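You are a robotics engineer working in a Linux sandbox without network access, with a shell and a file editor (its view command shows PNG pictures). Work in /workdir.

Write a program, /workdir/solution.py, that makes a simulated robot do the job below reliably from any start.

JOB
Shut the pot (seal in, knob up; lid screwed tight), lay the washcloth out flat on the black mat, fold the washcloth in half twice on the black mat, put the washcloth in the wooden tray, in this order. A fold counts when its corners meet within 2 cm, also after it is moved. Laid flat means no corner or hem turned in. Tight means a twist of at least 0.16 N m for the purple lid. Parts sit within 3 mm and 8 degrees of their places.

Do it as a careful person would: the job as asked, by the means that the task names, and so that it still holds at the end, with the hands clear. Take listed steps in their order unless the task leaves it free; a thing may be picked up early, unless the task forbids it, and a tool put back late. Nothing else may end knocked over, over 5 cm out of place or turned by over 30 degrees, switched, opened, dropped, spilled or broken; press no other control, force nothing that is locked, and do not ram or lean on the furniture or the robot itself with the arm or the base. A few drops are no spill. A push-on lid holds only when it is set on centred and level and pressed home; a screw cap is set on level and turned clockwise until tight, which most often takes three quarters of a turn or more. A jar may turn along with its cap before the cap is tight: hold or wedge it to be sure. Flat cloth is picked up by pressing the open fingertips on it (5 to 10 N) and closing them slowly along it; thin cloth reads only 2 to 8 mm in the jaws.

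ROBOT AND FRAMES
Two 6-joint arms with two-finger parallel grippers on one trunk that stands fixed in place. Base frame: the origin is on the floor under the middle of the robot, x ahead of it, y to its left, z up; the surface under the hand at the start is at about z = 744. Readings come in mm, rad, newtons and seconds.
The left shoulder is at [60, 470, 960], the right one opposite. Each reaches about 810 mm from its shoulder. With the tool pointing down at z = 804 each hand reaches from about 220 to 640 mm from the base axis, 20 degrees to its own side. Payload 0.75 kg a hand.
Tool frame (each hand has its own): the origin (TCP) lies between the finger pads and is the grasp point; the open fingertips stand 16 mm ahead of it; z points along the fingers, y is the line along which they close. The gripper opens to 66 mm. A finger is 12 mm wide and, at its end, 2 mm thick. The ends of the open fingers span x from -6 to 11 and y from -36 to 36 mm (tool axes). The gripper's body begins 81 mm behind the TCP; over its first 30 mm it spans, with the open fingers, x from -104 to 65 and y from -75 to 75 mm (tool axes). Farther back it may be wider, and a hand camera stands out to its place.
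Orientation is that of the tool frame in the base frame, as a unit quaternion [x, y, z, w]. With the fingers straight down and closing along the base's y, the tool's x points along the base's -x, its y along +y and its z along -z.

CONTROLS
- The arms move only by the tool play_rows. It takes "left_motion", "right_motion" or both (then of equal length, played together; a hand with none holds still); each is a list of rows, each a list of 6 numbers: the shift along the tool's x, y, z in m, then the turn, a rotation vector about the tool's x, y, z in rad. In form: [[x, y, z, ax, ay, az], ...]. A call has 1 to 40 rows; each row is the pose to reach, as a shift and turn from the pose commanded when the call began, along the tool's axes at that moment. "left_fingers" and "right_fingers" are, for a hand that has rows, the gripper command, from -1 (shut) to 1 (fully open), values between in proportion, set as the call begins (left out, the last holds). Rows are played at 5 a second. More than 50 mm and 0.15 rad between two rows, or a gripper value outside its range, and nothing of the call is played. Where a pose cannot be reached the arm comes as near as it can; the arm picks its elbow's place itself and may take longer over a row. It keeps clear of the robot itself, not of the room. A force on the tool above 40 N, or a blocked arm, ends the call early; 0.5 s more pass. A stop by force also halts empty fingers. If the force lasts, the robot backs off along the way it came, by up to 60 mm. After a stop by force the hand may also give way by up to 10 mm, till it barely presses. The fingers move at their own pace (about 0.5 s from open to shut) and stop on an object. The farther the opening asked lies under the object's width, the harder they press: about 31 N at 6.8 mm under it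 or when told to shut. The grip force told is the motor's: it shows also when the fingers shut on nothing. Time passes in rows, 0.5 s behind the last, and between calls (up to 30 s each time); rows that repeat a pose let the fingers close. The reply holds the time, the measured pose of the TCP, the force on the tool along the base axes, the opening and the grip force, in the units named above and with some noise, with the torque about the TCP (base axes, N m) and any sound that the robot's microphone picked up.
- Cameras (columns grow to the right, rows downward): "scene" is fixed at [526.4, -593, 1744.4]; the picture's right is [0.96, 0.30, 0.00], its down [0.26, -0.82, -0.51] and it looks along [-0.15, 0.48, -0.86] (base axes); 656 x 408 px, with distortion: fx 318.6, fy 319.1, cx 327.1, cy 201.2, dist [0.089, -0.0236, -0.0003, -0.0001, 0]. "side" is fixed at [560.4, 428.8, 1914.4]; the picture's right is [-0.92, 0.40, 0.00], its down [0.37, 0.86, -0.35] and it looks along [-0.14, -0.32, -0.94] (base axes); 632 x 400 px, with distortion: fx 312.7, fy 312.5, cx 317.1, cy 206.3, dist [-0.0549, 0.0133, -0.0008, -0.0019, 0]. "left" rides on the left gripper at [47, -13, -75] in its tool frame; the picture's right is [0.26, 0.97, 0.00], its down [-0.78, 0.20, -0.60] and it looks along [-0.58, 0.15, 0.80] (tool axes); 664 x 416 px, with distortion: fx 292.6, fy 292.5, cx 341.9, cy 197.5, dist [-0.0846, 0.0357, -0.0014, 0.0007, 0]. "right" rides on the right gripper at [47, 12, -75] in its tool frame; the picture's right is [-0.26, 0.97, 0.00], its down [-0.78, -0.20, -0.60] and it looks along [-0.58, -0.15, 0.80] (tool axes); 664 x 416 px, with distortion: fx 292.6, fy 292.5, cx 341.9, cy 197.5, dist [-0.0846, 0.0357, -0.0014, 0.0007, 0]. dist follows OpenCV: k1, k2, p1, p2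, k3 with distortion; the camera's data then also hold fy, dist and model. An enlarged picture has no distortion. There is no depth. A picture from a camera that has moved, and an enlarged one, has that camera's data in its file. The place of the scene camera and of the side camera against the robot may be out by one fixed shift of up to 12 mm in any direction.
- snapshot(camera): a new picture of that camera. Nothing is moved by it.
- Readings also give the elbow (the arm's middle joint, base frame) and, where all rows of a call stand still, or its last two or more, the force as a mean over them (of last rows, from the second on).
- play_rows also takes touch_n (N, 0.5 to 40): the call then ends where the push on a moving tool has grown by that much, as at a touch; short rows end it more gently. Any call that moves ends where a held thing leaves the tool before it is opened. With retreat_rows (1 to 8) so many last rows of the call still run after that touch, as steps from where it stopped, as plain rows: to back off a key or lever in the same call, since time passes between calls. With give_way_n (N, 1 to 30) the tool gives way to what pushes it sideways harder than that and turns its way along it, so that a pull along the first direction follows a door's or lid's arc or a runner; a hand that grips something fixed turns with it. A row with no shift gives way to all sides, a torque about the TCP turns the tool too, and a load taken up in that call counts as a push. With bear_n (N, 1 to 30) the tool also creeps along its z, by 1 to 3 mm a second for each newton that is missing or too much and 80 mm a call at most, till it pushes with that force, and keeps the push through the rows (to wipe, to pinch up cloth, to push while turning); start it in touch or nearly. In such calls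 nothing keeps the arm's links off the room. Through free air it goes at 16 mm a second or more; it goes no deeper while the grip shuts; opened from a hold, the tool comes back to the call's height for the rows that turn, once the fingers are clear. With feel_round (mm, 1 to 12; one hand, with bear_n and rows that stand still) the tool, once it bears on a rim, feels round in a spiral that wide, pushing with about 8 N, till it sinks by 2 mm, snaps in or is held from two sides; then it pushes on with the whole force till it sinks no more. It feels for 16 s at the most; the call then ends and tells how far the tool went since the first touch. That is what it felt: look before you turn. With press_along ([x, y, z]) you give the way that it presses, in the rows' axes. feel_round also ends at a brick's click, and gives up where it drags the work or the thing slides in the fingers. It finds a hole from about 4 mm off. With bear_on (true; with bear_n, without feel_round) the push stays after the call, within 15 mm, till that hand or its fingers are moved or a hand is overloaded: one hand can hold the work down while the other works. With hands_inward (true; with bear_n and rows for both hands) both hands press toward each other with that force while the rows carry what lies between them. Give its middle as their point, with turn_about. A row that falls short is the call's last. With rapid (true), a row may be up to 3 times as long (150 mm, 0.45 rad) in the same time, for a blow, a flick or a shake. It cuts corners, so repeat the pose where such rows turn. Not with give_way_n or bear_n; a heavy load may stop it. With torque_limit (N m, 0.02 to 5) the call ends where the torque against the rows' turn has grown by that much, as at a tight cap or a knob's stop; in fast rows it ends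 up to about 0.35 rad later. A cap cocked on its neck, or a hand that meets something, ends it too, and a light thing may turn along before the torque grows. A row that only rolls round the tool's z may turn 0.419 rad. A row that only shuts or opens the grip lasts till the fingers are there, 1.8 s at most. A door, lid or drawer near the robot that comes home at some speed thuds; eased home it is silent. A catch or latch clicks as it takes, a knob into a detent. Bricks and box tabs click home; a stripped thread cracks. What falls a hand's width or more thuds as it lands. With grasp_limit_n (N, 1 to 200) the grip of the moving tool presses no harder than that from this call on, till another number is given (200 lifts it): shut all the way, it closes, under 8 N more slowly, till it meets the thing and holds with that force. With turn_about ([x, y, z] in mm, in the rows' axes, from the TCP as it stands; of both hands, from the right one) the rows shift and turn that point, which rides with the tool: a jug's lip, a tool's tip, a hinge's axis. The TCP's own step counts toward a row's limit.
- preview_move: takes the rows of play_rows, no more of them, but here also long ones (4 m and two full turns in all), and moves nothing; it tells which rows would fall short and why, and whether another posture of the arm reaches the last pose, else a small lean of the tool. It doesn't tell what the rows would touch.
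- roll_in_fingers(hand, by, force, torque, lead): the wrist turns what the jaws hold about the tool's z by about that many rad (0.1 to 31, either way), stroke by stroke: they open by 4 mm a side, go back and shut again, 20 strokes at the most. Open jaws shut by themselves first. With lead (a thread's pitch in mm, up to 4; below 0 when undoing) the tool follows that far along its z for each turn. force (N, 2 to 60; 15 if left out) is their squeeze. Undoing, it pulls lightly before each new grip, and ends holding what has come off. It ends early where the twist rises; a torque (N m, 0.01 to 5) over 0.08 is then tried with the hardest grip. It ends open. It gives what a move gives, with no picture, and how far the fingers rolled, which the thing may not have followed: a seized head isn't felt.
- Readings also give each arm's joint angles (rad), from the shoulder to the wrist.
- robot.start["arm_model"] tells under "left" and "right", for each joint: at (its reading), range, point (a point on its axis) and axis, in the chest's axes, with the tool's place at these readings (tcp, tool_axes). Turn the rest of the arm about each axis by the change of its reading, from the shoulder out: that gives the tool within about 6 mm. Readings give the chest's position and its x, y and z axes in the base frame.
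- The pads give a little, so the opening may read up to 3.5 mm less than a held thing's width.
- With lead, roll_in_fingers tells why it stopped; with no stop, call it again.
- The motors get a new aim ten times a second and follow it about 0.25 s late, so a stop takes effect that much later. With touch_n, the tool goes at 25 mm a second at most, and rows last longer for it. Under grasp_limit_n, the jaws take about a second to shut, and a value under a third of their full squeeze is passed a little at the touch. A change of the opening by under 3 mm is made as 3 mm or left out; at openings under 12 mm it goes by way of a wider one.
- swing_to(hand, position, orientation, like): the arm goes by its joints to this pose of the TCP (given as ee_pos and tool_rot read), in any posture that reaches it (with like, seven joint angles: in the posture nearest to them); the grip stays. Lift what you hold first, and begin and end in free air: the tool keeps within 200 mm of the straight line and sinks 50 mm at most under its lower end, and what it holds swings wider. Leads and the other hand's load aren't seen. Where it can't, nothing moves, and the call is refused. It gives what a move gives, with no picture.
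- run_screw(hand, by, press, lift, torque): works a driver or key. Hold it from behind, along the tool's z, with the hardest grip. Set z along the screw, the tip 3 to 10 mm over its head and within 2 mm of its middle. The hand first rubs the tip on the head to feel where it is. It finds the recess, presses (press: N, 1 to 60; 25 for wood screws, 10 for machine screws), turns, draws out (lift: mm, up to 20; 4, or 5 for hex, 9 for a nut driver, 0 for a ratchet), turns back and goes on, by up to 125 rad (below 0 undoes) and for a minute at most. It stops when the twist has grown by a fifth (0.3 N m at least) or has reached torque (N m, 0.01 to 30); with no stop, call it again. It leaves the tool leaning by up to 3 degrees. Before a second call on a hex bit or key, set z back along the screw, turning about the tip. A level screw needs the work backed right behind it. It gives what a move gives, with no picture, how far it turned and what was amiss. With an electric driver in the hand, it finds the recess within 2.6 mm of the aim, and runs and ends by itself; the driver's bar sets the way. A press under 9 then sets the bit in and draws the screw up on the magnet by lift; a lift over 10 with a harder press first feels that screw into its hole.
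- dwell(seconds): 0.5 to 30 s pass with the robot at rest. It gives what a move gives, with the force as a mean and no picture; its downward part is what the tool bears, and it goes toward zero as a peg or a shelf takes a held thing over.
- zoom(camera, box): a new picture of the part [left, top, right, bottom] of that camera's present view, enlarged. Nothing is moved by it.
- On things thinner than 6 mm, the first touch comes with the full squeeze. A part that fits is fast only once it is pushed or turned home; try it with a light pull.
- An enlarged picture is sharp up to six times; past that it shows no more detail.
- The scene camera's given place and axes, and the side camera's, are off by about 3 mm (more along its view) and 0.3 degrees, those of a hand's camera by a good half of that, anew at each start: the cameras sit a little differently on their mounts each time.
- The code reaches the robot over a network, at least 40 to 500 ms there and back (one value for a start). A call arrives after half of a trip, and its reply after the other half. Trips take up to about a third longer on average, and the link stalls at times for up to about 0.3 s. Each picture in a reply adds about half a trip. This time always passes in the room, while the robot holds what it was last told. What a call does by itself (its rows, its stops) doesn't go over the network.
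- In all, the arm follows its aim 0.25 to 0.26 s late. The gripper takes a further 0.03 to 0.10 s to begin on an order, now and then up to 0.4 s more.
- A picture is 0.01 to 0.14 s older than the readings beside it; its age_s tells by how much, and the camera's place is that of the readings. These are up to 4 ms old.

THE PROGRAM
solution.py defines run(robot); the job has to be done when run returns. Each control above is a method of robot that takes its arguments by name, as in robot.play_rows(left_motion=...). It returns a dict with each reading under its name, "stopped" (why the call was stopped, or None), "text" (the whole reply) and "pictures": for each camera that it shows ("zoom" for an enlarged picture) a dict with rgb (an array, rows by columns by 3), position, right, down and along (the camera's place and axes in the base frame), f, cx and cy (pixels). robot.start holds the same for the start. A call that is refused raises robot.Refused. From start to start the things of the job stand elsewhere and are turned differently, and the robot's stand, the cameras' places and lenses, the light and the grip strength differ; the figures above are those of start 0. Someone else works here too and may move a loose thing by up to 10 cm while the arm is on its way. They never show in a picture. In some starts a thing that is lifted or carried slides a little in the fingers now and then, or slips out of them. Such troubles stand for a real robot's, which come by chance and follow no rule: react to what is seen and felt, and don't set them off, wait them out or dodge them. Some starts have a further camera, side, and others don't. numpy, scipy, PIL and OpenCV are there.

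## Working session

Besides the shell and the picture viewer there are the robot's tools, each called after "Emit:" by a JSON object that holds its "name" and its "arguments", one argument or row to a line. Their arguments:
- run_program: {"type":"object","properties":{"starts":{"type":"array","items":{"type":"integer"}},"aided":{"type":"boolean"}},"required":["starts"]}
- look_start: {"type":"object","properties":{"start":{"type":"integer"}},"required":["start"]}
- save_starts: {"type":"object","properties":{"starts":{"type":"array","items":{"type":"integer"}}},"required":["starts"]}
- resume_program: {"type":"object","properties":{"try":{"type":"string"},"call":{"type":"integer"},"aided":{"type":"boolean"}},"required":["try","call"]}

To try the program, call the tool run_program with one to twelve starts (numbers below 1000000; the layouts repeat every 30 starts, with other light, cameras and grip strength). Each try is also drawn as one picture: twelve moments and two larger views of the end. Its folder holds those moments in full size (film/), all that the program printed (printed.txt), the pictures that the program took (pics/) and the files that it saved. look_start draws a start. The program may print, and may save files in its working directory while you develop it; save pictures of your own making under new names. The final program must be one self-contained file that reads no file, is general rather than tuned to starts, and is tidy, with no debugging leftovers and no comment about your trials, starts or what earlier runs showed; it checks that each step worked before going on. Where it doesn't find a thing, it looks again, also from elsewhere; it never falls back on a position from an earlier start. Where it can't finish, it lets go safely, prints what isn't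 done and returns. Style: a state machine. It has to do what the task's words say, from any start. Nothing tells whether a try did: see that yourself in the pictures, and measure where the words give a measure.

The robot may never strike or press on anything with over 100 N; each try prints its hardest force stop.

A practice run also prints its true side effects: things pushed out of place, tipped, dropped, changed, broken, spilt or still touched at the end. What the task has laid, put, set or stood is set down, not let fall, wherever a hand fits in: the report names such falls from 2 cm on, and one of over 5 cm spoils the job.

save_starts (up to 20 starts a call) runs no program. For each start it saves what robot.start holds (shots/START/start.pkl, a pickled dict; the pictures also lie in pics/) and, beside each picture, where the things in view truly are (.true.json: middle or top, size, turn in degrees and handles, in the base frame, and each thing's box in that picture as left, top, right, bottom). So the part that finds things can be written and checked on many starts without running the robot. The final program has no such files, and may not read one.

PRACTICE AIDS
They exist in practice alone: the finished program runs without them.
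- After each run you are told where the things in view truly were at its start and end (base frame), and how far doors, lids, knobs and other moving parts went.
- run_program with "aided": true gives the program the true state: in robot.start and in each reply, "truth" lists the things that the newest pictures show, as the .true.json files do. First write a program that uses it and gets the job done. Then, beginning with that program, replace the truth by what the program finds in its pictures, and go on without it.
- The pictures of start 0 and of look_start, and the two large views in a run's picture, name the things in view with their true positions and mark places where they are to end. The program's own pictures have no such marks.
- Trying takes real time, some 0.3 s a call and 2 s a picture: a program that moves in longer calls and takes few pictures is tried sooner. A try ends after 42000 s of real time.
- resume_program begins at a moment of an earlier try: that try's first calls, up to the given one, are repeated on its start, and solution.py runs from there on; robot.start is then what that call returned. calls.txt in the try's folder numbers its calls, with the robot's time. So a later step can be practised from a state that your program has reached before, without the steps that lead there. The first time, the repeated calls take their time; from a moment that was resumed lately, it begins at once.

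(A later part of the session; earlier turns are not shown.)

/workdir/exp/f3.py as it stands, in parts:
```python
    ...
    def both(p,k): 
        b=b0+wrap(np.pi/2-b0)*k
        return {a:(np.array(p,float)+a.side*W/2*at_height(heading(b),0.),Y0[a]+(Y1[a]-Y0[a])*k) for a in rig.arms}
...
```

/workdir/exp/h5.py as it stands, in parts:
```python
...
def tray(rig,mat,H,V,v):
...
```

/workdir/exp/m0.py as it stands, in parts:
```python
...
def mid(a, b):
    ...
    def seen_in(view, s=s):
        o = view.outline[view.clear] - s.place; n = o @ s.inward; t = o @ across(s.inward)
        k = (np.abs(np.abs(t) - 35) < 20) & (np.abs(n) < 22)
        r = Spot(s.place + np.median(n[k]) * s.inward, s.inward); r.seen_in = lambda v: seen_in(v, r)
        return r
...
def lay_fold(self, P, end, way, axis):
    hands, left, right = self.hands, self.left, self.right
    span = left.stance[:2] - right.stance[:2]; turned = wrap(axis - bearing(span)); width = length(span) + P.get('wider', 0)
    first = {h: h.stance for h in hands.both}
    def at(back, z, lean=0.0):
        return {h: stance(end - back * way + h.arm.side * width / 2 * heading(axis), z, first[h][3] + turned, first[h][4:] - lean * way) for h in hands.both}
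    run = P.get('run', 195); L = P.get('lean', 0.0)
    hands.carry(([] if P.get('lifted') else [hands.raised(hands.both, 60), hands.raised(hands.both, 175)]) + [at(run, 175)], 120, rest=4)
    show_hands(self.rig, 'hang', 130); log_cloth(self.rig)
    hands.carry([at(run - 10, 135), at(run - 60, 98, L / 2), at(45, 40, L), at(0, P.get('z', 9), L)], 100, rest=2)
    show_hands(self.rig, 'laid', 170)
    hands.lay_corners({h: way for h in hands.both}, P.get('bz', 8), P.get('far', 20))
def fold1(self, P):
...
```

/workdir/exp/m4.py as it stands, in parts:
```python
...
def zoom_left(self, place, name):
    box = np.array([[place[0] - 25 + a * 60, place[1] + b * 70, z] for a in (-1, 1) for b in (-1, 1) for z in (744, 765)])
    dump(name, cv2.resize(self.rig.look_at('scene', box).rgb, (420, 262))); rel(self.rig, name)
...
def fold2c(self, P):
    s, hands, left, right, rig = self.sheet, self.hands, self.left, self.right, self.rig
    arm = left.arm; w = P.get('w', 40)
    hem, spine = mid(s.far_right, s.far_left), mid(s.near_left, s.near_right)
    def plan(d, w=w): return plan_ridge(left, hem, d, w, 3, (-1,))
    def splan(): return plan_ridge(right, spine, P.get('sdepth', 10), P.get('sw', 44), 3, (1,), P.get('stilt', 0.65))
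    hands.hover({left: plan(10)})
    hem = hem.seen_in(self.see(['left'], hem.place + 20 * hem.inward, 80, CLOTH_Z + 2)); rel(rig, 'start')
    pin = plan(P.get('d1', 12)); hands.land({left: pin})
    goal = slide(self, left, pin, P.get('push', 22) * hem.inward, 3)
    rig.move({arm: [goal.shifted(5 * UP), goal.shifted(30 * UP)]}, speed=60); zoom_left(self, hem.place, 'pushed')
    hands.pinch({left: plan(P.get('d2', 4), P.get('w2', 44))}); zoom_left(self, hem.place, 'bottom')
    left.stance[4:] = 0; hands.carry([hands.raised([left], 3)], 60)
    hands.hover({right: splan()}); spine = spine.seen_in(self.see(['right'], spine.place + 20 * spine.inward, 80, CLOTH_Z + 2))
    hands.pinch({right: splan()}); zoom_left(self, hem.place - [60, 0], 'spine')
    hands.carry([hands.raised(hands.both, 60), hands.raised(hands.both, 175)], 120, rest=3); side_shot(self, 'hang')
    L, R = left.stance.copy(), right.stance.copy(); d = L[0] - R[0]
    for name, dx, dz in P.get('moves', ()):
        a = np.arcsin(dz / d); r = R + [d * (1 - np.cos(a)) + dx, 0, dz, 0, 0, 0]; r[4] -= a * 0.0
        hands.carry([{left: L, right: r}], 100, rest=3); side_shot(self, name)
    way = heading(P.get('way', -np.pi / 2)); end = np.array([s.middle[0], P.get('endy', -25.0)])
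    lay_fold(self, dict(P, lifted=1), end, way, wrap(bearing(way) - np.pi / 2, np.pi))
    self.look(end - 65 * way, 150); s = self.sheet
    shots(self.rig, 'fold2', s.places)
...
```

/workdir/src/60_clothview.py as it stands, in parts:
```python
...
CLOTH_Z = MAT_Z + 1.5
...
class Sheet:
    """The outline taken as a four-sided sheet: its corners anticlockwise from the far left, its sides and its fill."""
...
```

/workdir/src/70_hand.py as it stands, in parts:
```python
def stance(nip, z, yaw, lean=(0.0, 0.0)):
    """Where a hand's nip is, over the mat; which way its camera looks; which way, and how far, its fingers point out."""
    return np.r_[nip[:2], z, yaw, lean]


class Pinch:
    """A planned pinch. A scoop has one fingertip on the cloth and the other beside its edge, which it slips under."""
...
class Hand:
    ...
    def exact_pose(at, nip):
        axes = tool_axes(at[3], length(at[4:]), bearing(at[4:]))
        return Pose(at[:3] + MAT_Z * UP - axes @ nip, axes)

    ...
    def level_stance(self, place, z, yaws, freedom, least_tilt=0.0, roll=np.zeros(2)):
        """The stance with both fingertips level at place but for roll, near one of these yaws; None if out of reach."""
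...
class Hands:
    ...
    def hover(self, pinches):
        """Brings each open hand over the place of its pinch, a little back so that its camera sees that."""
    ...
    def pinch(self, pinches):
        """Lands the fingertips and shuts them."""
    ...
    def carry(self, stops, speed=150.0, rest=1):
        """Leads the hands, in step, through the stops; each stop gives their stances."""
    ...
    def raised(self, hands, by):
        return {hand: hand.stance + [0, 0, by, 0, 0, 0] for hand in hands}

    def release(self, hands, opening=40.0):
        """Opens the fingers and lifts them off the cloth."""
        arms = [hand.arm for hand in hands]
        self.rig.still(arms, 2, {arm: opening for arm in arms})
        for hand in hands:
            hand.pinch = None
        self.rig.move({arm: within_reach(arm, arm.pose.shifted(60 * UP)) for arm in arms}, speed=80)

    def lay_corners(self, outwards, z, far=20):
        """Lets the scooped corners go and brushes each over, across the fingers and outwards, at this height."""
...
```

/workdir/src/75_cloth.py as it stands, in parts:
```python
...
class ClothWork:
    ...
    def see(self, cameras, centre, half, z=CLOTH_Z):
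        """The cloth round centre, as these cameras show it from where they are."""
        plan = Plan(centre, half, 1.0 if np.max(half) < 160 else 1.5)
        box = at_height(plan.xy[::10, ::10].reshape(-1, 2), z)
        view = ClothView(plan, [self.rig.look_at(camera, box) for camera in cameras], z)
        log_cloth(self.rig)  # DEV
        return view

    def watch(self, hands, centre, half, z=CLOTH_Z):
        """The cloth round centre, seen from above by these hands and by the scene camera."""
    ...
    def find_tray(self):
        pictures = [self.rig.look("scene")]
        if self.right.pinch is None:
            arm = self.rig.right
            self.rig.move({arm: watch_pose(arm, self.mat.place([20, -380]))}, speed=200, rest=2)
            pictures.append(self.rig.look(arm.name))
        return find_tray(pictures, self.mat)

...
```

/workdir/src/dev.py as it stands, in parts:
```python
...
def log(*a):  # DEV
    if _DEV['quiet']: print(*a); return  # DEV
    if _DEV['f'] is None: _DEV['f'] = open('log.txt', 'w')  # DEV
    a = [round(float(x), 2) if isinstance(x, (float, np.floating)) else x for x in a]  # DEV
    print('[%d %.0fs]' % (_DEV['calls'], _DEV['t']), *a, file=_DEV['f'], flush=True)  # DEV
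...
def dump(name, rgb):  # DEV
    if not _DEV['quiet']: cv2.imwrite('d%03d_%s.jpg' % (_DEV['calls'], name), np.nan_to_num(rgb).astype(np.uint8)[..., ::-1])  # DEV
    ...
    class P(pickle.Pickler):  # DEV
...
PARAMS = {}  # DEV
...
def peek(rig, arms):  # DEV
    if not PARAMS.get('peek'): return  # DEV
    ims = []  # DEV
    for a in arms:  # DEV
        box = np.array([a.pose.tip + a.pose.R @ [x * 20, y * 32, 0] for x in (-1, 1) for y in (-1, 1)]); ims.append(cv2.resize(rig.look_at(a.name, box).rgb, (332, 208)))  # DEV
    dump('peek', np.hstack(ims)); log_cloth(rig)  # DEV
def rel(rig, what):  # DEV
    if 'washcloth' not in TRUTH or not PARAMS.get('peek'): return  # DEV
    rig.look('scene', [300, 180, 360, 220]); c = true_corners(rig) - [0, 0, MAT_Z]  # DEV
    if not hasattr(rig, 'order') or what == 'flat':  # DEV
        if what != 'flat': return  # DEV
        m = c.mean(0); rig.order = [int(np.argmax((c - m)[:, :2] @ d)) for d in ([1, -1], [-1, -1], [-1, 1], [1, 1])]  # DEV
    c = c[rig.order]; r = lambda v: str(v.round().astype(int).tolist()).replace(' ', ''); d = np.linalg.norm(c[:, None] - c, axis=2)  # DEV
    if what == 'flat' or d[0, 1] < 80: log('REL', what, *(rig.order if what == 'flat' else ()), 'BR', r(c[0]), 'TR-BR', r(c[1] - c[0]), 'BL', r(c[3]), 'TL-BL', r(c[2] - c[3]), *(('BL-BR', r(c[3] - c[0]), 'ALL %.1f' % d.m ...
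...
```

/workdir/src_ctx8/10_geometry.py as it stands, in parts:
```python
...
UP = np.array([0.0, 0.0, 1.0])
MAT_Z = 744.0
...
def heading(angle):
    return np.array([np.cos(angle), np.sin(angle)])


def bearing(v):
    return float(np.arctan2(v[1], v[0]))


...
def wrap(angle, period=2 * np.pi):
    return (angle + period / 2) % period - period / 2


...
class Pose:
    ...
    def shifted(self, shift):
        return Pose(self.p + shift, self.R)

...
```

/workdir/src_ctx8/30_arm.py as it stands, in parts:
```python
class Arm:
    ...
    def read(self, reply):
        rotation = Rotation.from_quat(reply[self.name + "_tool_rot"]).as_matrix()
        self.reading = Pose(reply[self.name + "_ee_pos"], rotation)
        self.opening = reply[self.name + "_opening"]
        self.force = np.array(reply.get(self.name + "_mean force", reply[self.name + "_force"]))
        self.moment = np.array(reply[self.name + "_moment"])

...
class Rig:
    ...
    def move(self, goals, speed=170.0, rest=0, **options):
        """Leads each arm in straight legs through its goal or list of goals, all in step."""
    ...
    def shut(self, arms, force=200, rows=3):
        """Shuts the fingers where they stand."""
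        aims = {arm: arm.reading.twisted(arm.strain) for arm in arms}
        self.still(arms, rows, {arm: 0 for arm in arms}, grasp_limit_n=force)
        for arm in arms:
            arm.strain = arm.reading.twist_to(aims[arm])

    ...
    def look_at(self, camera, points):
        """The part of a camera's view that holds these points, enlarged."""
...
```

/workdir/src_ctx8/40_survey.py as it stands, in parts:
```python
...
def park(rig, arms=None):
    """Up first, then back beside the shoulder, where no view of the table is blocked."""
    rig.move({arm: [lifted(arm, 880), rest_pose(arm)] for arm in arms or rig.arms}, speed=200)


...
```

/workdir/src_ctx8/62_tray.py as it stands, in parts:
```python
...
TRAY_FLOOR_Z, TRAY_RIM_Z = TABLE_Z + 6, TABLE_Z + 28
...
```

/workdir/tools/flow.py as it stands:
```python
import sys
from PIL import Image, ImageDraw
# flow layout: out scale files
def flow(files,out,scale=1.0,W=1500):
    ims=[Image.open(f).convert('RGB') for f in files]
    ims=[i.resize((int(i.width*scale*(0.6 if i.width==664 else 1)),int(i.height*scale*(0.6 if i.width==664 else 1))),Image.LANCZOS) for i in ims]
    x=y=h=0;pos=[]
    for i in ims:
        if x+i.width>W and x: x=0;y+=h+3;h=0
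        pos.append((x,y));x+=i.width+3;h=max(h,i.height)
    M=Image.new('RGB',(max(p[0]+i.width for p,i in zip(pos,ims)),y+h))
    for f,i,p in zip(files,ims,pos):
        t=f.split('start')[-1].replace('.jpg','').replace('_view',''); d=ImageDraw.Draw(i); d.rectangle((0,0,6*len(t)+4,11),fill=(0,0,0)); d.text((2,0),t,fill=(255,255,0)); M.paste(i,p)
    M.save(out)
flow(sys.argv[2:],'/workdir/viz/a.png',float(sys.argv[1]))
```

View /workdir/viz/a.png

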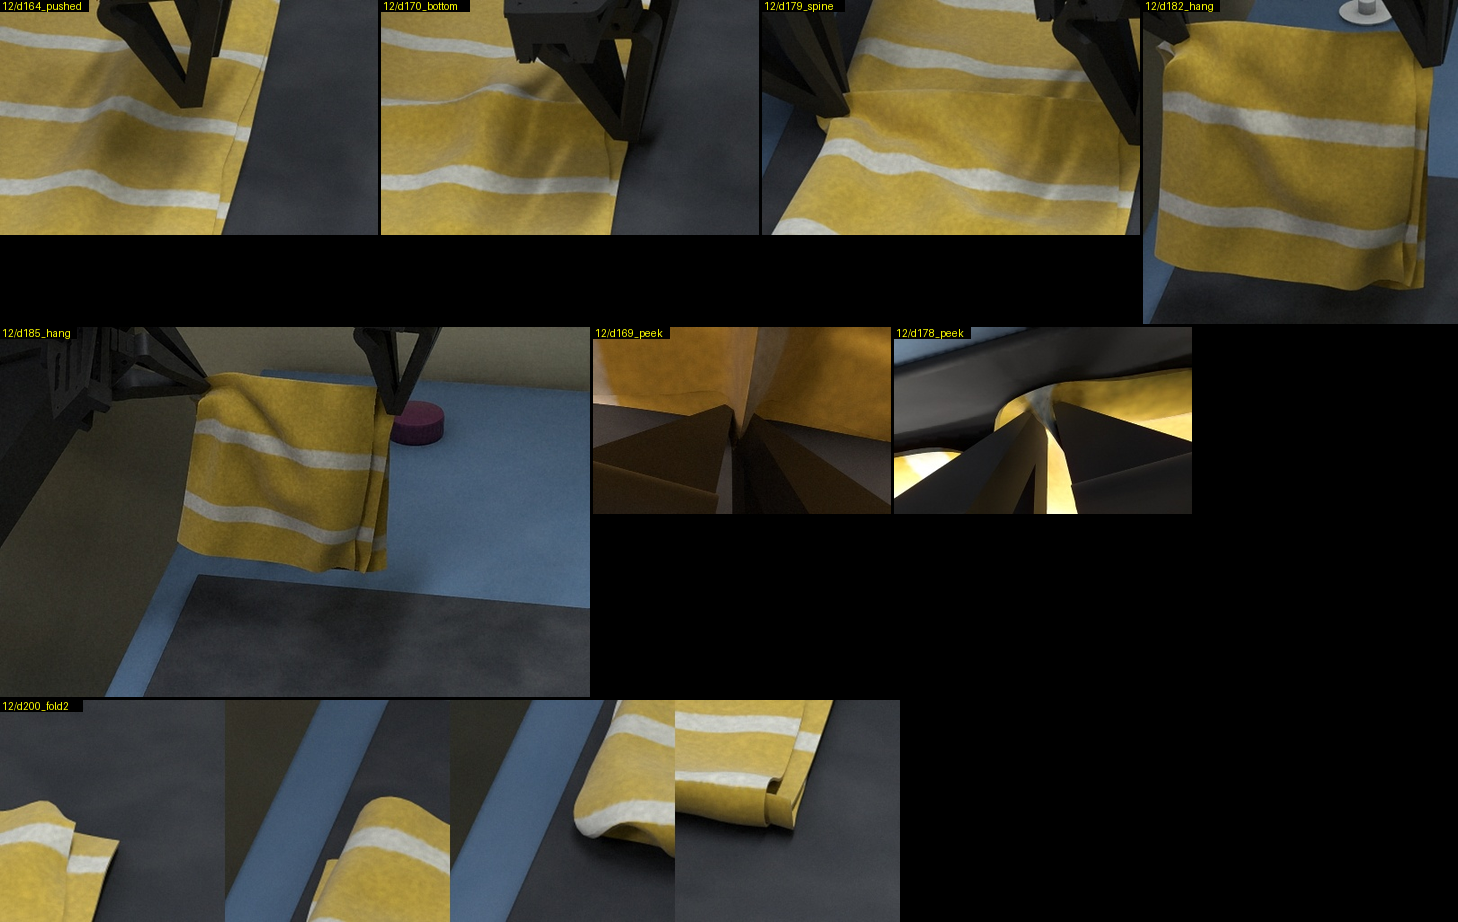

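```bash
cd /workdir && G="VAR\|REL\|shut \|pushed\|landed" ./lg 074 076 077 | grep -v "opened\|REL landed\|REL held" | cut -c1-150
python3 - <<'E'
s=open('/workdir/exp/m4.py').read()
a=s.index("    hands.pinch({left: plan(P.get('d2'"); b=s.index("    hands.carry([hands.raised(hands.both, 60)")
s=s[:a]+"""    both = lambda: {left: plan(P.get('d2', 4), P.get('w2', 44)), right: splan()}
    hands.hover(both()); spine = spine.seen_in(self.see(['right'], spine.place + 20 * spine.inward, 80, CLOTH_Z + 2))
    hands.pinch(both()); zoom_left(self, hem.place - [50, 0], 'spine')
"""+s[b:]
open('/workdir/exp/m6.py','w').write(s)
E
echo "['095', dict(f2=dict(push=18,d2=3,stilt=0.6)), dict(f2=dict(push=14,d2=2,stilt=0.6,sdepth=5))]" > queue.txt; ./mk 'queue=1,peek=1,checkpoints=1' exp/m0.py exp/m6.py
```

```text
== runs/074_start12/
[156 264s] VAR 0 {'f2': {'mode': 'ridge', 'push': 38, 'depth': 8}}
[162 275s] pushed [6.3 5.2 0.2] [ 8.  -6.8  2. ]
[163 275s] REL pushed BR [478,-89,6] TR-BR [0,-9,2] BL [479,183,4] TL-BL [1,8,-3]
[165 276s] REL lifted BR [478,-89,6] TR-BR [0,-9,2] BL [478,182,3] TL-BL [2,9,-2]
[170 285s]   landed left [475.8  46.3   2.5] off [1.5 0.2 0. ] yaw -0.15 lean [11.5 -0. ] roll -11.57 [ 6.6 -6.4 10.8]
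[170 285s]   landed right [345.   44.3   3. ] off [-0.3  1.8 -0.6] yaw -0.3 lean [28.6 -0.1] roll 27.65 [1.1 0.6 9.1]
[171 291s]   shut left 2.4 moved [-0.2 -0.9  0.1] roll -11.24 [-1.5  1.7  8.6]
[171 291s]   shut right 4.8 moved [-1.3  0.3 -0.8] roll 27.66 [-1.1 -1.5 12.4]
[182 306s] REL brushed BR [488,90,1] TR-BR [2,13,0] BL [480,101,5] TL-BL [9,4,-2] BL-BR [-8,11,4] ALL 15.2 xy 15.0
== runs/076_start12/
[156 264s] VAR 0 {'f2': {'mode': 'ridge', 'push': 31, 'depth': 6}, 'st': {}}
[162 274s] pushed [7.1 6.4 0.2] [ 8.4 -6.7  2.9]
[163 274s] REL pushed BR [480,-93,6] TR-BR [-2,-5,2] BL [481,185,3] TL-BL [-1,6,-2]
[165 276s] REL lifted BR [479,-92,6] TR-BR [-1,-6,2] BL [481,185,3] TL-BL [-1,6,-2]
[170 285s]   landed left [477.8  46.3   2.5] off [0.6 0.6 0.1] yaw -0.15 lean [11.5 -0. ] roll -11.24 [ 1.9 -1.6  8. ]
[170 285s]   landed right [345.   44.3   3. ] off [ 0.3  1.1 -0.5] yaw -0.3 lean [28.6 -0.1] roll 27.32 [2.4 4.7 8.6]
[171 291s]   shut left 2.4 moved [-0.3 -0.4  0. ] roll -11.24 [ 0.3 -0.3  8.7]
[171 291s]   shut right 4.8 moved [-0.2 -1.1 -0.7] roll 27.33 [-0.2  1.5 12. ]
[182 306s] REL brushed BR [476,101,1] TR-BR [12,-3,0] BL [471,102,6] TL-BL [17,0,-2] BL-BR [-5,1,5] ALL 18.2 xy 17.5
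[199 327s]   landed right [339.1 -23.6   0.5] off [ 0.2 -1.   0.1] yaw 37.11 lean [0. 0.] roll -0.35 [-0.6 -1.4  9.6]
[200 329s]   shut right 7.9 moved [-4.   1.5  0.3] roll -0.68 [-1.8 -1.6 11.2]
[202 329s] REL shut BR [476,101,1] TR-BR [8,-5,0] BL [467,101,6] TL-BL [17,0,-1] BL-BR [-9,0,5] ALL 18.4 xy 17.7
[204 334s] REL hang BR [461,86,66] TR-BR [-13,10,1] BL [447,102,89] TL-BL [-6,3,-23] BL-BR [-14,16,23] ALL 31.3 xy 27.6
[206 339s] REL over BR [698,-243,37] TR-BR [-13,16,0] BL [696,-224,56] TL-BL [-6,2,-21] BL-BR [-2,19,19] ALL 26.9 xy 22.5
[209 344s] REL laid BR [645,-300,3] TR-BR [-29,24,0] BL [613,-279,6] TL-BL [12,5,-1] BL-BR [-32,21,3] ALL 38.4 xy 38.3
[212 347s] REL released BR [646,-299,3] TR-BR [-29,24,0] BL [613,-277,6] TL-BL [12,5,-1] BL-BR [-33,22,3] ALL 39.8 xy 39.7
== runs/077_start12/
[156 264s] VAR 1 {'f2': {'mode': 'ridge', 'push': 26, 'depth': 4}, 'st': {'depth': 13, 'w': 50}}
[162 274s] pushed [5.9 4.6 0.3] [ 8.5 -7.1  2.2]
[163 274s] REL pushed BR [479,-94,7] TR-BR [-1,-4,1] BL [481,185,4] TL-BL [-1,6,-3]
[165 276s] REL lifted BR [479,-95,7] TR-BR [-1,-3,1] BL [480,185,3] TL-BL [0,6,-2]
[170 284s]   landed left [479.8  46.3   2.5] off [0.6 0.5 0.1] yaw -5.88 lean [11.4 -1.2] roll -11.1 [-1.   2.   7.1]
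[170 284s]   landed right [345.   44.3   3. ] off [ 0.2 -0.1 -0.5] yaw -0.3 lean [28.6 -0.1] roll 27.56 [0.8 1.4 9. ]
[171 290s]   shut left 3.6 moved [-0.9  0.1  0.1] roll -10.87 [-0.6  0.8  9. ]
[171 290s]   shut right 4.1 moved [-1.  -0.9 -0.8] roll 27.46 [-1.5 -2.4 11.6]
[182 306s] REL brushed BR [487,90,1] TR-BR [6,5,0] BL [480,95,6] TL-BL [13,2,-2] BL-BR [-7,5,5] ALL 13.9 xy 13.2
[199 327s]   landed right [338.3 -20.8   0.5] off [ 0.3 -1.1  0.4] yaw 33.52 lean [0. 0.] roll -0.31 [-0.6 -2.2 10.2]
[200 333s]   shut right 3.1 moved [-4.2  2.1  0.3] roll -0.36 [-1.1 -0.7 11.1]
[202 333s] REL shut BR [487,89,1] TR-BR [3,2,0] BL [478,88,7] TL-BL [11,5,-2] BL-BR [-9,-1,6] ALL 13.7 xy 12.4
[204 338s] REL hang BR [455,58,70] TR-BR [-2,17,5] BL [460,85,118] TL-BL [4,0,-22] BL-BR [5,27,48] ALL 55.3 xy 28.5
[206 344s] REL over BR [706,-274,51] TR-BR [2,17,3] BL [694,-221,94] TL-BL [3,2,-21] BL-BR [-12,53,43] ALL 69.3 xy 55.7
[209 349s] REL laid BR [656,-322,17] TR-BR [-11,7,-5] BL [619,-298,15] TL-BL [3,7,-12] BL-BR [-37,24,-2] ALL 48.1 xy 46.0
[212 352s] REL released BR [656,-317,7] TR-BR [-15,7,-3] BL [616,-291,15] TL-BL [4,1,-12] BL-BR [-40,26,8] ALL 48.4 xy 47.7
```

Emit:
{"name": "resume_program", "arguments": {
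  "try": "068_start12",
  "call": 156,
  "aided": true
}}

```text
start 12: the program ran to its end; ended at 316 s after 39 calls; force stops 0; side effects: none; picture: runs/095_start12/film.png
truly, at the start (base frame, mm): body butter pot middle [391.0, 278.0, 766.0], turned 90.0 degrees; white seal middle [386.0, 436.0, 746.0], turned -82.0 degrees; purple lid middle [470.0, 508.0, 750.0], turned -61.0 degrees; washcloth middle [575.0, 326.0, 755.0], its own corners [[622.0, 331.0, 745.0], [620.0, 248.0, 741.0], [535.0, 310.0, 741.0], [547.0, 486.0, 742.0]], 36% lying open; black mat top [540.0, 0.0, 744.0], turned -90.0 degrees; cloth tray top [584.0, -380.0, 746.0], turned -85.0 degrees
truly, at the end (base frame, mm): body butter pot middle [391.0, 278.0, 766.0], turned 90.0 degrees; white seal middle [386.0, 436.0, 746.0], turned -82.0 degrees; purple lid middle [470.0, 508.0, 750.0], turned -61.0 degrees; washcloth middle [421.0, 26.0, 748.0], its own corners [[497.0, 82.0, 745.0], [498.0, 90.0, 745.0], [495.0, 92.0, 748.0], [479.0, 88.0, 750.0]], 27% lying open; black mat top [540.0, 0.0, 744.0], turned -90.0 degrees; cloth tray top [584.0, -380.0, 746.0], turned -85.0 degrees
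```

Emit:
{"name": "resume_program", "arguments": {
  "try": "068_start12",
  "call": 156,
  "aided": true
}}

```text
start 12: the program ran to its end; ended at 316 s after 39 calls; force stops 0; side effects: none; picture: runs/096_start12/film.png
truly, at the start (base frame, mm): body butter pot middle [391.0, 278.0, 766.0], turned 90.0 degrees; white seal middle [386.0, 436.0, 746.0], turned -82.0 degrees; purple lid middle [470.0, 508.0, 750.0], turned -61.0 degrees; washcloth middle [575.0, 326.0, 755.0], its own corners [[622.0, 331.0, 745.0], [620.0, 248.0, 741.0], [535.0, 310.0, 741.0], [547.0, 486.0, 742.0]], 36% lying open; black mat top [540.0, 0.0, 744.0], turned -90.0 degrees; cloth tray top [584.0, -380.0, 746.0], turned -85.0 degrees
truly, at the end (base frame, mm): body butter pot middle [391.0, 278.0, 766.0], turned 90.0 degrees; white seal middle [386.0, 436.0, 746.0], turned -82.0 degrees; purple lid middle [470.0, 508.0, 750.0], turned -61.0 degrees; washcloth middle [417.0, 33.0, 749.0], its own corners [[484.0, 98.0, 745.0], [488.0, 96.0, 745.0], [484.0, 103.0, 750.0], [473.0, 106.0, 749.0]], 27% lying open; black mat top [540.0, 0.0, 744.0], turned -90.0 degrees; cloth tray top [584.0, -380.0, 746.0], turned -85.0 degrees
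```

```bash
cd /workdir && G="VAR\|REL\|shut \|slid\|TROUBLE\|Error\|stopped" ./lg 095 096 | grep -v "opened\|REL held"| cut -c1-150
```

```text
== runs/095_start12/
[156 264s] VAR 0 {'f2': {'push': 18, 'd2': 3, 'stilt': 0.6}}
[159 268s] REL start BR [479,-103,9] TR-BR [-1,4,-2] BL [482,188,1] TL-BL [-2,3,0]
[162 274s] slid [-15.3   3.7  -0.4] [ 8.7 -6.9  2.9]
[165 276s] REL pushed BR [480,-97,8] TR-BR [-2,-2,-1] BL [481,187,2] TL-BL [-1,4,-1]
[170 291s]   shut left 4.3 moved [-3.5 -3.5 -0.5] roll -11.08 [-0.4 -1.2  8.3]
[170 291s]   shut right 3.6 moved [-0.6  0.9 -1. ] roll 32.31 [ 0.2  2.2 12. ]
[174 291s] REL spine BR [477,-85,8] TR-BR [-1,-1,-1] BL [471,172,3] TL-BL [8,8,-2]
[177 295s] REL hang BR [474,34,43] TR-BR [6,5,-2] BL [467,46,49] TL-BL [17,3,-11] BL-BR [-7,12,6] ALL 20.5 xy 18.0
[186 308s] REL brushed BR [488,90,1] TR-BR [1,8,0] BL [470,96,6] TL-BL [16,4,-2] BL-BR [-18,6,5] ALL 19.7 xy 19.1
== runs/096_start12/
[156 264s] VAR 1 {'f2': {'push': 14, 'd2': 2, 'stilt': 0.6, 'sdepth': 5}}
[159 268s] REL start BR [479,-103,9] TR-BR [-1,4,-2] BL [482,188,1] TL-BL [-2,3,0]
[162 274s] slid [-11.8   3.6  -0.4] [ 8.8 -7.5  2.4]
[165 276s] REL pushed BR [480,-98,7] TR-BR [-1,-2,-1] BL [481,188,2] TL-BL [-1,3,-1]
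[170 290s]   shut left 1.2 moved [-3.2 -4.6 -0.4] roll -11.06 [-0.8 -0.6  7.9]
[170 290s]   shut right 7.7 moved [-1.5  1.6 -1.3] roll 32.32 [-0.3 -0.6  9.4]
[174 290s] REL spine BR [482,-83,7] TR-BR [-1,-2,-1] BL [475,174,3] TL-BL [2,12,-2]
[177 295s] REL hang BR [469,38,39] TR-BR [7,1,0] BL [461,48,44] TL-BL [9,0,-13] BL-BR [-8,10,5] ALL 18.2 xy 17.5
[186 308s] REL brushed BR [475,106,1] TR-BR [4,-2,0] BL [464,114,5] TL-BL [11,-3,1] BL-BR [-11,8,4] ALL 18.5 xy 18.0
```

```bash
cd /workdir
python3 - <<'E'
s=open('/workdir/exp/m0.py').read()
s=s.replace("    hands.lay_corners({h: way for h in hands.both}, P.get('bz', 8), P.get('far', 20))","    if P.get('nobrush'): hands.release(hands.both, 30); rel(self.rig, 'released')\n    else: hands.lay_corners({h: way for h in hands.both}, P.get('bz', 8), P.get('far', 20))")
s+='''
def stow_stand(self, P):
    hand, hands, rig, s = self.right, self.hands, self.rig, self.sheet
    park(rig, [rig.left]); self.tray = self.find_tray()
    def plan(h, sp):
        w = P.get('w', 44); roll = P.get('roll', 0.0)
        landing = h.level_stance(sp.place + P.get('d', 4) * sp.inward, P.get('pz', 9), [bearing(sp.inward) - np.pi / 2], 0.1, 0.0, roll * sp.inward)
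        return Pinch(landing, w, sp.inward)
    sp = mid(s.near_right, s.far_right)
    hands.hover({hand: plan(hand, sp)}); sp = sp.seen_in(self.see(['right'], sp.place + 20 * sp.inward, 80, CLOTH_Z + 6))
    pin = plan(hand, sp); goal = hand.exact_pose(pin.stance, pin.nip)
    rig.move({hand.arm: [goal.shifted(30 * UP), goal]}, speed=60, rest=2, openings={hand.arm: pin.opening}); rel(rig, 'around'); peek(rig, [hand.arm])
    hand.pinch, hand.nip = pin, pin.nip; rig.shut([hand.arm], 30); hand.stance = np.r_[hand.place - MAT_Z * UP, pin.stance[3:]]
    log('  shut ', hand.arm.opening, hand.stance[:3] - pin.stance[:3]); rel(rig, 'shut'); peek(rig, [hand.arm])
    first = hand.stance; yaw = wrap(self.tray.yaw, np.pi / 2); way = heading(yaw - np.pi / 2); c = self.tray.centre - 50 * heading(yaw); Z = P.get('z', 50)
    def at(d, z, lean=0.0): return {hand: stance(c + d * way, z, yaw, -lean * way)}
    L = P.get('lean', 0.0)
    hands.carry([{hand: first + [0, -5, 15, 0, 0, 0]}, {hand: np.r_[first[:2] + [10, -40], Z, first[3], -L * way]}, at(-200, Z, L)], 100); rel(rig, 'dragged')
    dump('over', rig.look_at('scene', np.array([[c[0] + a * 100, c[1] + 250 + b * 110, z] for a in (-1, 1) for b in (-1, 1) for z in (744, 800)])).rgb)
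    hands.carry([at(-50, Z, L)], 80); rel(rig, 'rim')
    dump('over', rig.look_at('scene', np.array([[c[0] + a * 100, c[1] + 100 + b * 110, z] for a in (-1, 1) for b in (-1, 1) for z in (744, 800)])).rgb)
    hands.carry([at(30, 40, L), at(62, 14, 0)], 80, rest=2); rel(rig, 'laid')
    hands.release([hand], 30); rel(rig, 'released')
    self.view = self.watch([self.right], self.tray.centre, 190, TRAY_FLOOR_Z + 4); Sheet(self.view)
    dump('over', rig.look_at('scene', np.array([[c[0] + a * 100, c[1] + b * 110, z] for a in (-1, 1) for b in (-1, 1) for z in (744, 800)])).rgb)
'''
open('/workdir/exp/m0.py','w').write(s)
s=open('/workdir/exp/m6.py').read()
s+="    if 'ss' in PARAMS: stow_stand(self, PARAMS['ss'])\n"
open('/workdir/exp/m6.py','w').write(s)
E
echo "['097', dict(f2=dict(push=18,d2=4,stilt=0.55,sdepth=7,nobrush=1,z=14),ss=dict())]" > queue.txt; ./mk 'queue=1,peek=1,checkpoints=1' exp/m0.py exp/m6.py
```

```text
(no output)
```

Emit:
{"name": "resume_program", "arguments": {
  "try": "068_start12",
  "call": 156,
  "aided": true
}}

```text
start 12: the program ran to its end; ended at 344 s after 64 calls; force stops 0; side effects: none; picture: runs/097_start12/film.png
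truly, at the start (base frame, mm): body butter pot middle [391.0, 278.0, 766.0], turned 90.0 degrees; white seal middle [386.0, 436.0, 746.0], turned -82.0 degrees; purple lid middle [470.0, 508.0, 750.0], turned -61.0 degrees; washcloth middle [575.0, 326.0, 755.0], its own corners [[622.0, 331.0, 745.0], [620.0, 248.0, 741.0], [535.0, 310.0, 741.0], [547.0, 486.0, 742.0]], 36% lying open; black mat top [540.0, 0.0, 744.0], turned -90.0 degrees; cloth tray top [584.0, -380.0, 746.0], turned -85.0 degrees
truly, at the end (base frame, mm): body butter pot middle [391.0, 278.0, 766.0], turned 90.0 degrees; white seal middle [386.0, 436.0, 746.0], turned -82.0 degrees; purple lid middle [470.0, 508.0, 750.0], turned -61.0 degrees; washcloth middle [538.0, -383.0, 750.0], its own corners [[603.0, -310.0, 747.0], [601.0, -309.0, 748.0], [598.0, -306.0, 751.0], [591.0, -309.0, 753.0]], 26% lying open; black mat top [540.0, 0.0, 744.0], turned -90.0 degrees; cloth tray top [584.0, -380.0, 746.0], turned -85.0 degrees; wooden tray middle [584.0, -380.0, 754.0], turned -85.0 degrees
```

```bash
cd /workdir && G="VAR\|REL\|shut \|slid\|TROUBLE\|Error\|stopped" ./lg 097 | grep -v "opened\|REL held"| cut -c1-150; grep checkp runs/097*/log.txt; python3 tools/flow.py 0.6 runs/097*/d*fold2.jpg $(ls runs/097*/d*peek.jpg | tail -2) runs/097*/d*over.jpg
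```

```text
== runs/097_start12/
[156 264s] VAR 0 {'f2': {'push': 18, 'd2': 4, 'stilt': 0.55, 'sdepth': 7, 'nobrush': 1, 'z': 14}, 'ss': {}}
[159 268s] REL start BR [479,-103,9] TR-BR [-1,4,-2] BL [482,188,1] TL-BL [-2,3,0]
[162 274s] slid [-17.9   2.2  -0.4] [ 8.5 -7.5  1.1]
[165 276s] REL pushed BR [480,-97,7] TR-BR [-2,-2,0] BL [479,186,3] TL-BL [1,5,-2]
[170 286s]   shut left 2.2 moved [-0.1  0.3 -0.5] roll -11.32 [ 0.1 -0.7  9.6]
[170 286s]   shut right 6.0 moved [-0.7  1.9 -1.1] roll 30.07 [0.  1.5 9.7]
[174 286s] REL spine BR [481,-81,9] TR-BR [-1,-2,-1] BL [474,174,3] TL-BL [7,7,-2]
[177 291s] REL hang BR [481,43,45] TR-BR [4,4,-3] BL [463,54,49] TL-BL [12,-1,-10] BL-BR [-18,11,4] ALL 24.1 xy 23.1
[184 303s] REL released BR [494,88,1] TR-BR [0,3,0] BL [487,96,5] TL-BL [6,-3,1] BL-BR [-7,8,4] ALL 11.4 xy 10.6
[201 323s] REL around BR [494,88,1] TR-BR [0,3,0] BL [487,96,5] TL-BL [6,-3,1] BL-BR [-7,8,4] ALL 11.4 xy 10.6
[203 325s]   shut  4.3 [ 1.9 -2.6 -2.7]
[204 325s] REL shut BR [494,88,1] TR-BR [0,3,0] BL [486,96,6] TL-BL [7,-3,0] BL-BR [-8,8,5] ALL 12.4 xy 11.3
[207 329s] REL dragged BR [546,-50,1] TR-BR [-2,1,0] BL [536,-47,6] TL-BL [7,-1,0] BL-BR [-10,3,5] ALL 11.6 xy 10.4
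[210 333s] REL rim BR [579,-198,1] TR-BR [-2,1,0] BL [569,-193,5] TL-BL [6,-2,0] BL-BR [-10,5,4] ALL 11.9 xy 11.2
[213 336s] REL laid BR [594,-302,3] TR-BR [-2,1,1] BL [582,-301,9] TL-BL [7,3,-2] BL-BR [-12,1,6] ALL 13.5 xy 12.0
[216 339s] REL released BR [594,-302,3] TR-BR [-2,1,1] BL [582,-301,9] TL-BL [7,3,-2] BL-BR [-12,1,6] ALL 13.5 xy 12.0
[193 310s] checkpoint 193_stow
```

View /workdir/viz/a.png

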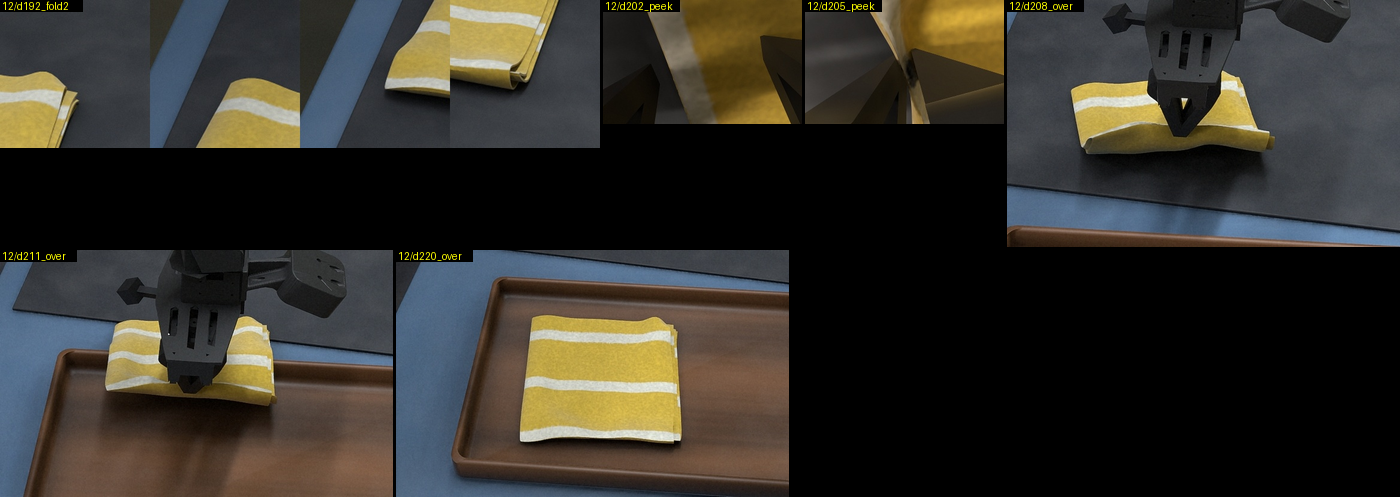

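```bash
cd /workdir
cp -r src src_ctx11; python3 tools/summ.py 050 | cut -c1-420; sed -n 1,79p src/40_survey.py
```

```text
050_start0 
   trail@27 L h264 72 
   trail@52 L h298 113 
   trail@77 R h358 79 stretch@92 !from close by the clot@98 
   trail@109 !the cloth is out of re@113 
   trail@122 L h316 80 stretch@137 !the cloth is out of re@154 
   trail@165 L h316 81 stretch@180 HALT stretch 344s
050_start1 
   trail@27 L h266 74 
   trail@52 R h334 77 stretch@67 !from close by the clot@73 
   trail@84 L h306 86 stretch@99 lay@122 [o0.74 t41.0 p272 a333 gap 12.3] 
   trail@134 L h342 25 stretch@149 !from close by the clot@155 
   trail@166 R h310 84 stretch@181 HALT stretch 350s
050_start12 
   trail@27 L h344 48 stretch@42 lay@65 [o1.0 t9.0 p293 a412 gap 11.5] iron@76 [o1.0 t8.0 p293 a412 gap 11.5] lay@98 [o0.98 t20.0 p289 a400 gap 9.4] lay@117 [o1.0 t7.0 p291 a415 gap 4.4] 
   fold_once@128 [o0.5 t17.0 p19 a297 gap 4.4] fold_twice@147 [o0.29 t33.0 p182 a191 gap 7.2] !the second fold is not@166 HALT fold_twice 285s
050_start17 
   trail@27 L h274 99 
   trail@52 R h220 53 
   trail@77 L h296 70 
   trail@102 R h262 127 
   trail@127 R h328 82 stretch@142 !from close by the clot@148 
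   trail@159 R h326 82 stretch@174 HALT stretch 345s
050_start2 
   trail@27 EMPTY@34 EMPTY@42 !from close by the clot@47 
   trail@55 L h318 29 stretch@70 lay@93 [o0.98 t14.0 p284 a408 gap 11.1] iron@104 [o0.99 t16.0 p283 a403 gap 3.7] 
   trail@118 R h320 81 stretch@133 lay@156 [o1.0 t10.0 p286 a415 gap 9.7] iron@167 HALT iron 331s
050_start23 
   trail@27 L h262 61 
   trail@52 L h320 106 stretch@67 !from close by the clot@73 
   trail@84 L h314 71 stretch@99 !from close by the clot@105 
   trail@116 L h254 85 
   trail@141 R h342 58 stretch@156 !from close by the clot@162 
   trail@173 L h310 73 stretch@188 HALT stretch 358s
050_start3 
   trail@27 L h288 61 
   trail@52 L h336 54 stretch@67 !from close by the clot@73 
   trail@84 R h358 54 stretch@99 !from close by the clot@105 
   trail@116 R h368 29 stretch@131 lay@154 [o0.98 t15.0 p293 a410 gap 8.8] iron@165 [o0.98 t14.0 p292 a408 gap 10.2] lay@187 HALT lay 331s
050_start5 
   trail@27 L h302 79 
   trail@52 R h326 74 stretch@67 !from close by the clot@73 
   trail@84 R h314 70 stretch@99 !from close by the clot@105 
   trail@116 L h238 113 
   trail@141 L h302 20 
   trail@166 L h296 33 HALT find_cloth 342s
050_start8 
   trail@27 L h288 104 
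   trail@52 R h322 64 stretch@67 lay@90 [o0.84 t22.0 p292 a397 gap 15.5] lay@109 [o0.99 t14.0 p290 a414 gap 8.0] !from close by the clot@123 [o0.99 t14.0 p290 a414 gap 7.9] 
   fold_once@132 !the far hem does not l@143 [o0.79 t24.0 p239 a366 gap 6.4] !from close by the clot@157 [o0.79 t24.0 p239 a366 gap 6.6] 
   trail@166 L h346 48 stretch@181 lay@204 HALT lay 358s
050_start9 
   trail@27 L h330 108 stretch@42 !from close by the clot@48 
   trail@59 L h324 51 stretch@74 !from close by the clot@80 
   trail@91 OOR@97 !the hand did not get t@97 
   trail@106 R h296 39 
   trail@131 L h340 61 stretch@146 lay@169 [o0.8 t28.0 p277 a383 gap 2.4] HALT judge_cloth 346s
def within_reach(arm, pose):
    """The pose, drawn in towards the shoulder as far as it needs to be."""
    for _ in range(40):
        if length(arm.wrist(arm.reading_for(pose, 1)) - arm.shoulder) < arm.STRETCH - 5:
            break
        pose = pose.shifted(-10 * at_height(heading(arm.azimuth(pose.p)), 0.0))
    return pose


def lifted(arm, z):
    """The hand's pose, raised to z if it is lower."""
    here = arm.pose
    return within_reach(arm, Pose(at_height(here.p, max(here.p[2], z)), here.R))


def halfway(arm, first, second):
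    """Halfway from one pose to the other, turning the way that the wrist can."""
    middle = (first.p + second.p) / 2
    yaw = arm.azimuth(middle) + (arm.roll(first) + arm.roll(second)) / 2
    lean = unit(first.R[:, 2] + second.R[:, 2])
    return Pose(middle, tool_axes(yaw, np.arccos(-lean[2]), bearing(lean)))


def aim_pose(arm, eye, target):
    """The camera stands at eye and sees target between the open fingers."""
    sight = unit([0, 0, FINGER_TIP] - arm.mount.p)
    side = unit(np.cross(sight, np.cross([0, 1, 0], sight)))
    line = unit(target - eye)
    axes = tool_axes(bearing(line), np.arccos(-line[2])) @ np.array([np.cross(side, sight), side, sight])
    return Pose(eye - axes @ arm.mount.p, axes)


def watch_pose(arm, target, distance=540.0):
    """The camera sees target from this distance, from as steeply above as it can, just short of the fingertips."""
    target = at_height(target, MAT_Z)
    beyond = target + at_height(0.13 * distance * heading(arm.azimuth(target)), 0.0)
    for slant in np.arange(0.2, 1.3, 0.04):
        pose = aim_pose(arm, target - distance * tool_axes(arm.azimuth(target), slant)[:, 2], beyond)
        if arm.reaches(pose, arm.STRETCH - 15):
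            break
    return pose


def rest_pose(arm):
    return Pose(arm.shoulder + [230, -arm.side * 30, 60], tool_axes(-arm.side * 0.15))


def park(rig, arms=None):
    """Up first, then back beside the shoulder, where no view of the table is blocked."""
    rig.move({arm: [lifted(arm, 880), rest_pose(arm)] for arm in arms or rig.arms}, speed=200)


# Places from the mat's middle (y to the arm's own side), height, yaw and tilt in degrees.
SURVEY_VIEWS = ((-200, 330, 990, -50, -15), (-200, 150, 1010, -25, -10), (-230, 150, 900, 10, 15),
                (-60, 160, 890, -50, 30), (20, 230, 960, -115, 20), (-120, 260, 930, -80, 0))


def finger_mask(pictures):
    """Pixels that are dark in all of a hand's pictures."""
    light = np.sort([picture.colour[..., 2] for picture in pictures], axis=0)[-2]
    return cv2.dilate((light < -0.85).astype(np.uint8), disc(5)).astype(np.float32)


def calibrate_arms(rig, mat):
    pictures = {arm: [] for arm in rig.arms}
    for x, y, z, yaw, tilt in SURVEY_VIEWS:
        goals = {}
        for arm in rig.arms:
            place = at_height(mat.place([x, arm.side * y]), z)
            axes = tool_axes(arm.side * np.radians(yaw), np.radians(tilt), arm.azimuth(place))
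            goals[arm] = within_reach(arm, Pose(place, axes))
        rig.move(goals, speed=200, rest=2)
        for arm in rig.arms:
            pictures[arm].append(rig.look(arm.name))
    for arm in rig.arms:
        arm.fingers = finger_mask(pictures[arm])
    return all([arm.calibrate(pictures[arm], mat, (60, 40, 20, 10, 5)) > 150 for arm in rig.arms])
```

```bash
cd /workdir && f=""; for p in 0:98 1:73 5:73 23:73 3:73 9:48 17:148 23:105; do s=${p%:*}; n=${p#*:}; f="$f $(ls runs/050_start$s/d*view.jpg | awk -v n=$n -F/ '{k=substr($3,2,3)+0; if(k<=n && k>n-6) print}')"; done; python3 tools/flow.py 0.8 $f; cat tools/flow.py | head -20
```

```text
import sys
from PIL import Image, ImageDraw
# flow layout: out scale files
def flow(files,out,scale=1.0,W=1500):
    ims=[Image.open(f).convert('RGB') for f in files]
    ims=[i.resize((int(i.width*scale*(0.6 if i.width==664 else 1)),int(i.height*scale*(0.6 if i.width==664 else 1))),Image.LANCZOS) for i in ims]
    x=y=h=0;pos=[]
    for i in ims:
        if x+i.width>W and x: x=0;y+=h+3;h=0
        pos.append((x,y));x+=i.width+3;h=max(h,i.height)
    M=Image.new('RGB',(max(p[0]+i.width for p,i in zip(pos,ims)),y+h))
    for f,i,p in zip(files,ims,pos):
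        t=f.split('start')[-1].replace('.jpg','').replace('_view',''); d=ImageDraw.Draw(i); d.rectangle((0,0,6*len(t)+4,11),fill=(0,0,0)); d.text((2,0),t,fill=(255,255,0)); M.paste(i,p)
    M.save(out)
flow(sys.argv[2:],'/workdir/viz/a.png',float(sys.argv[1]))
```

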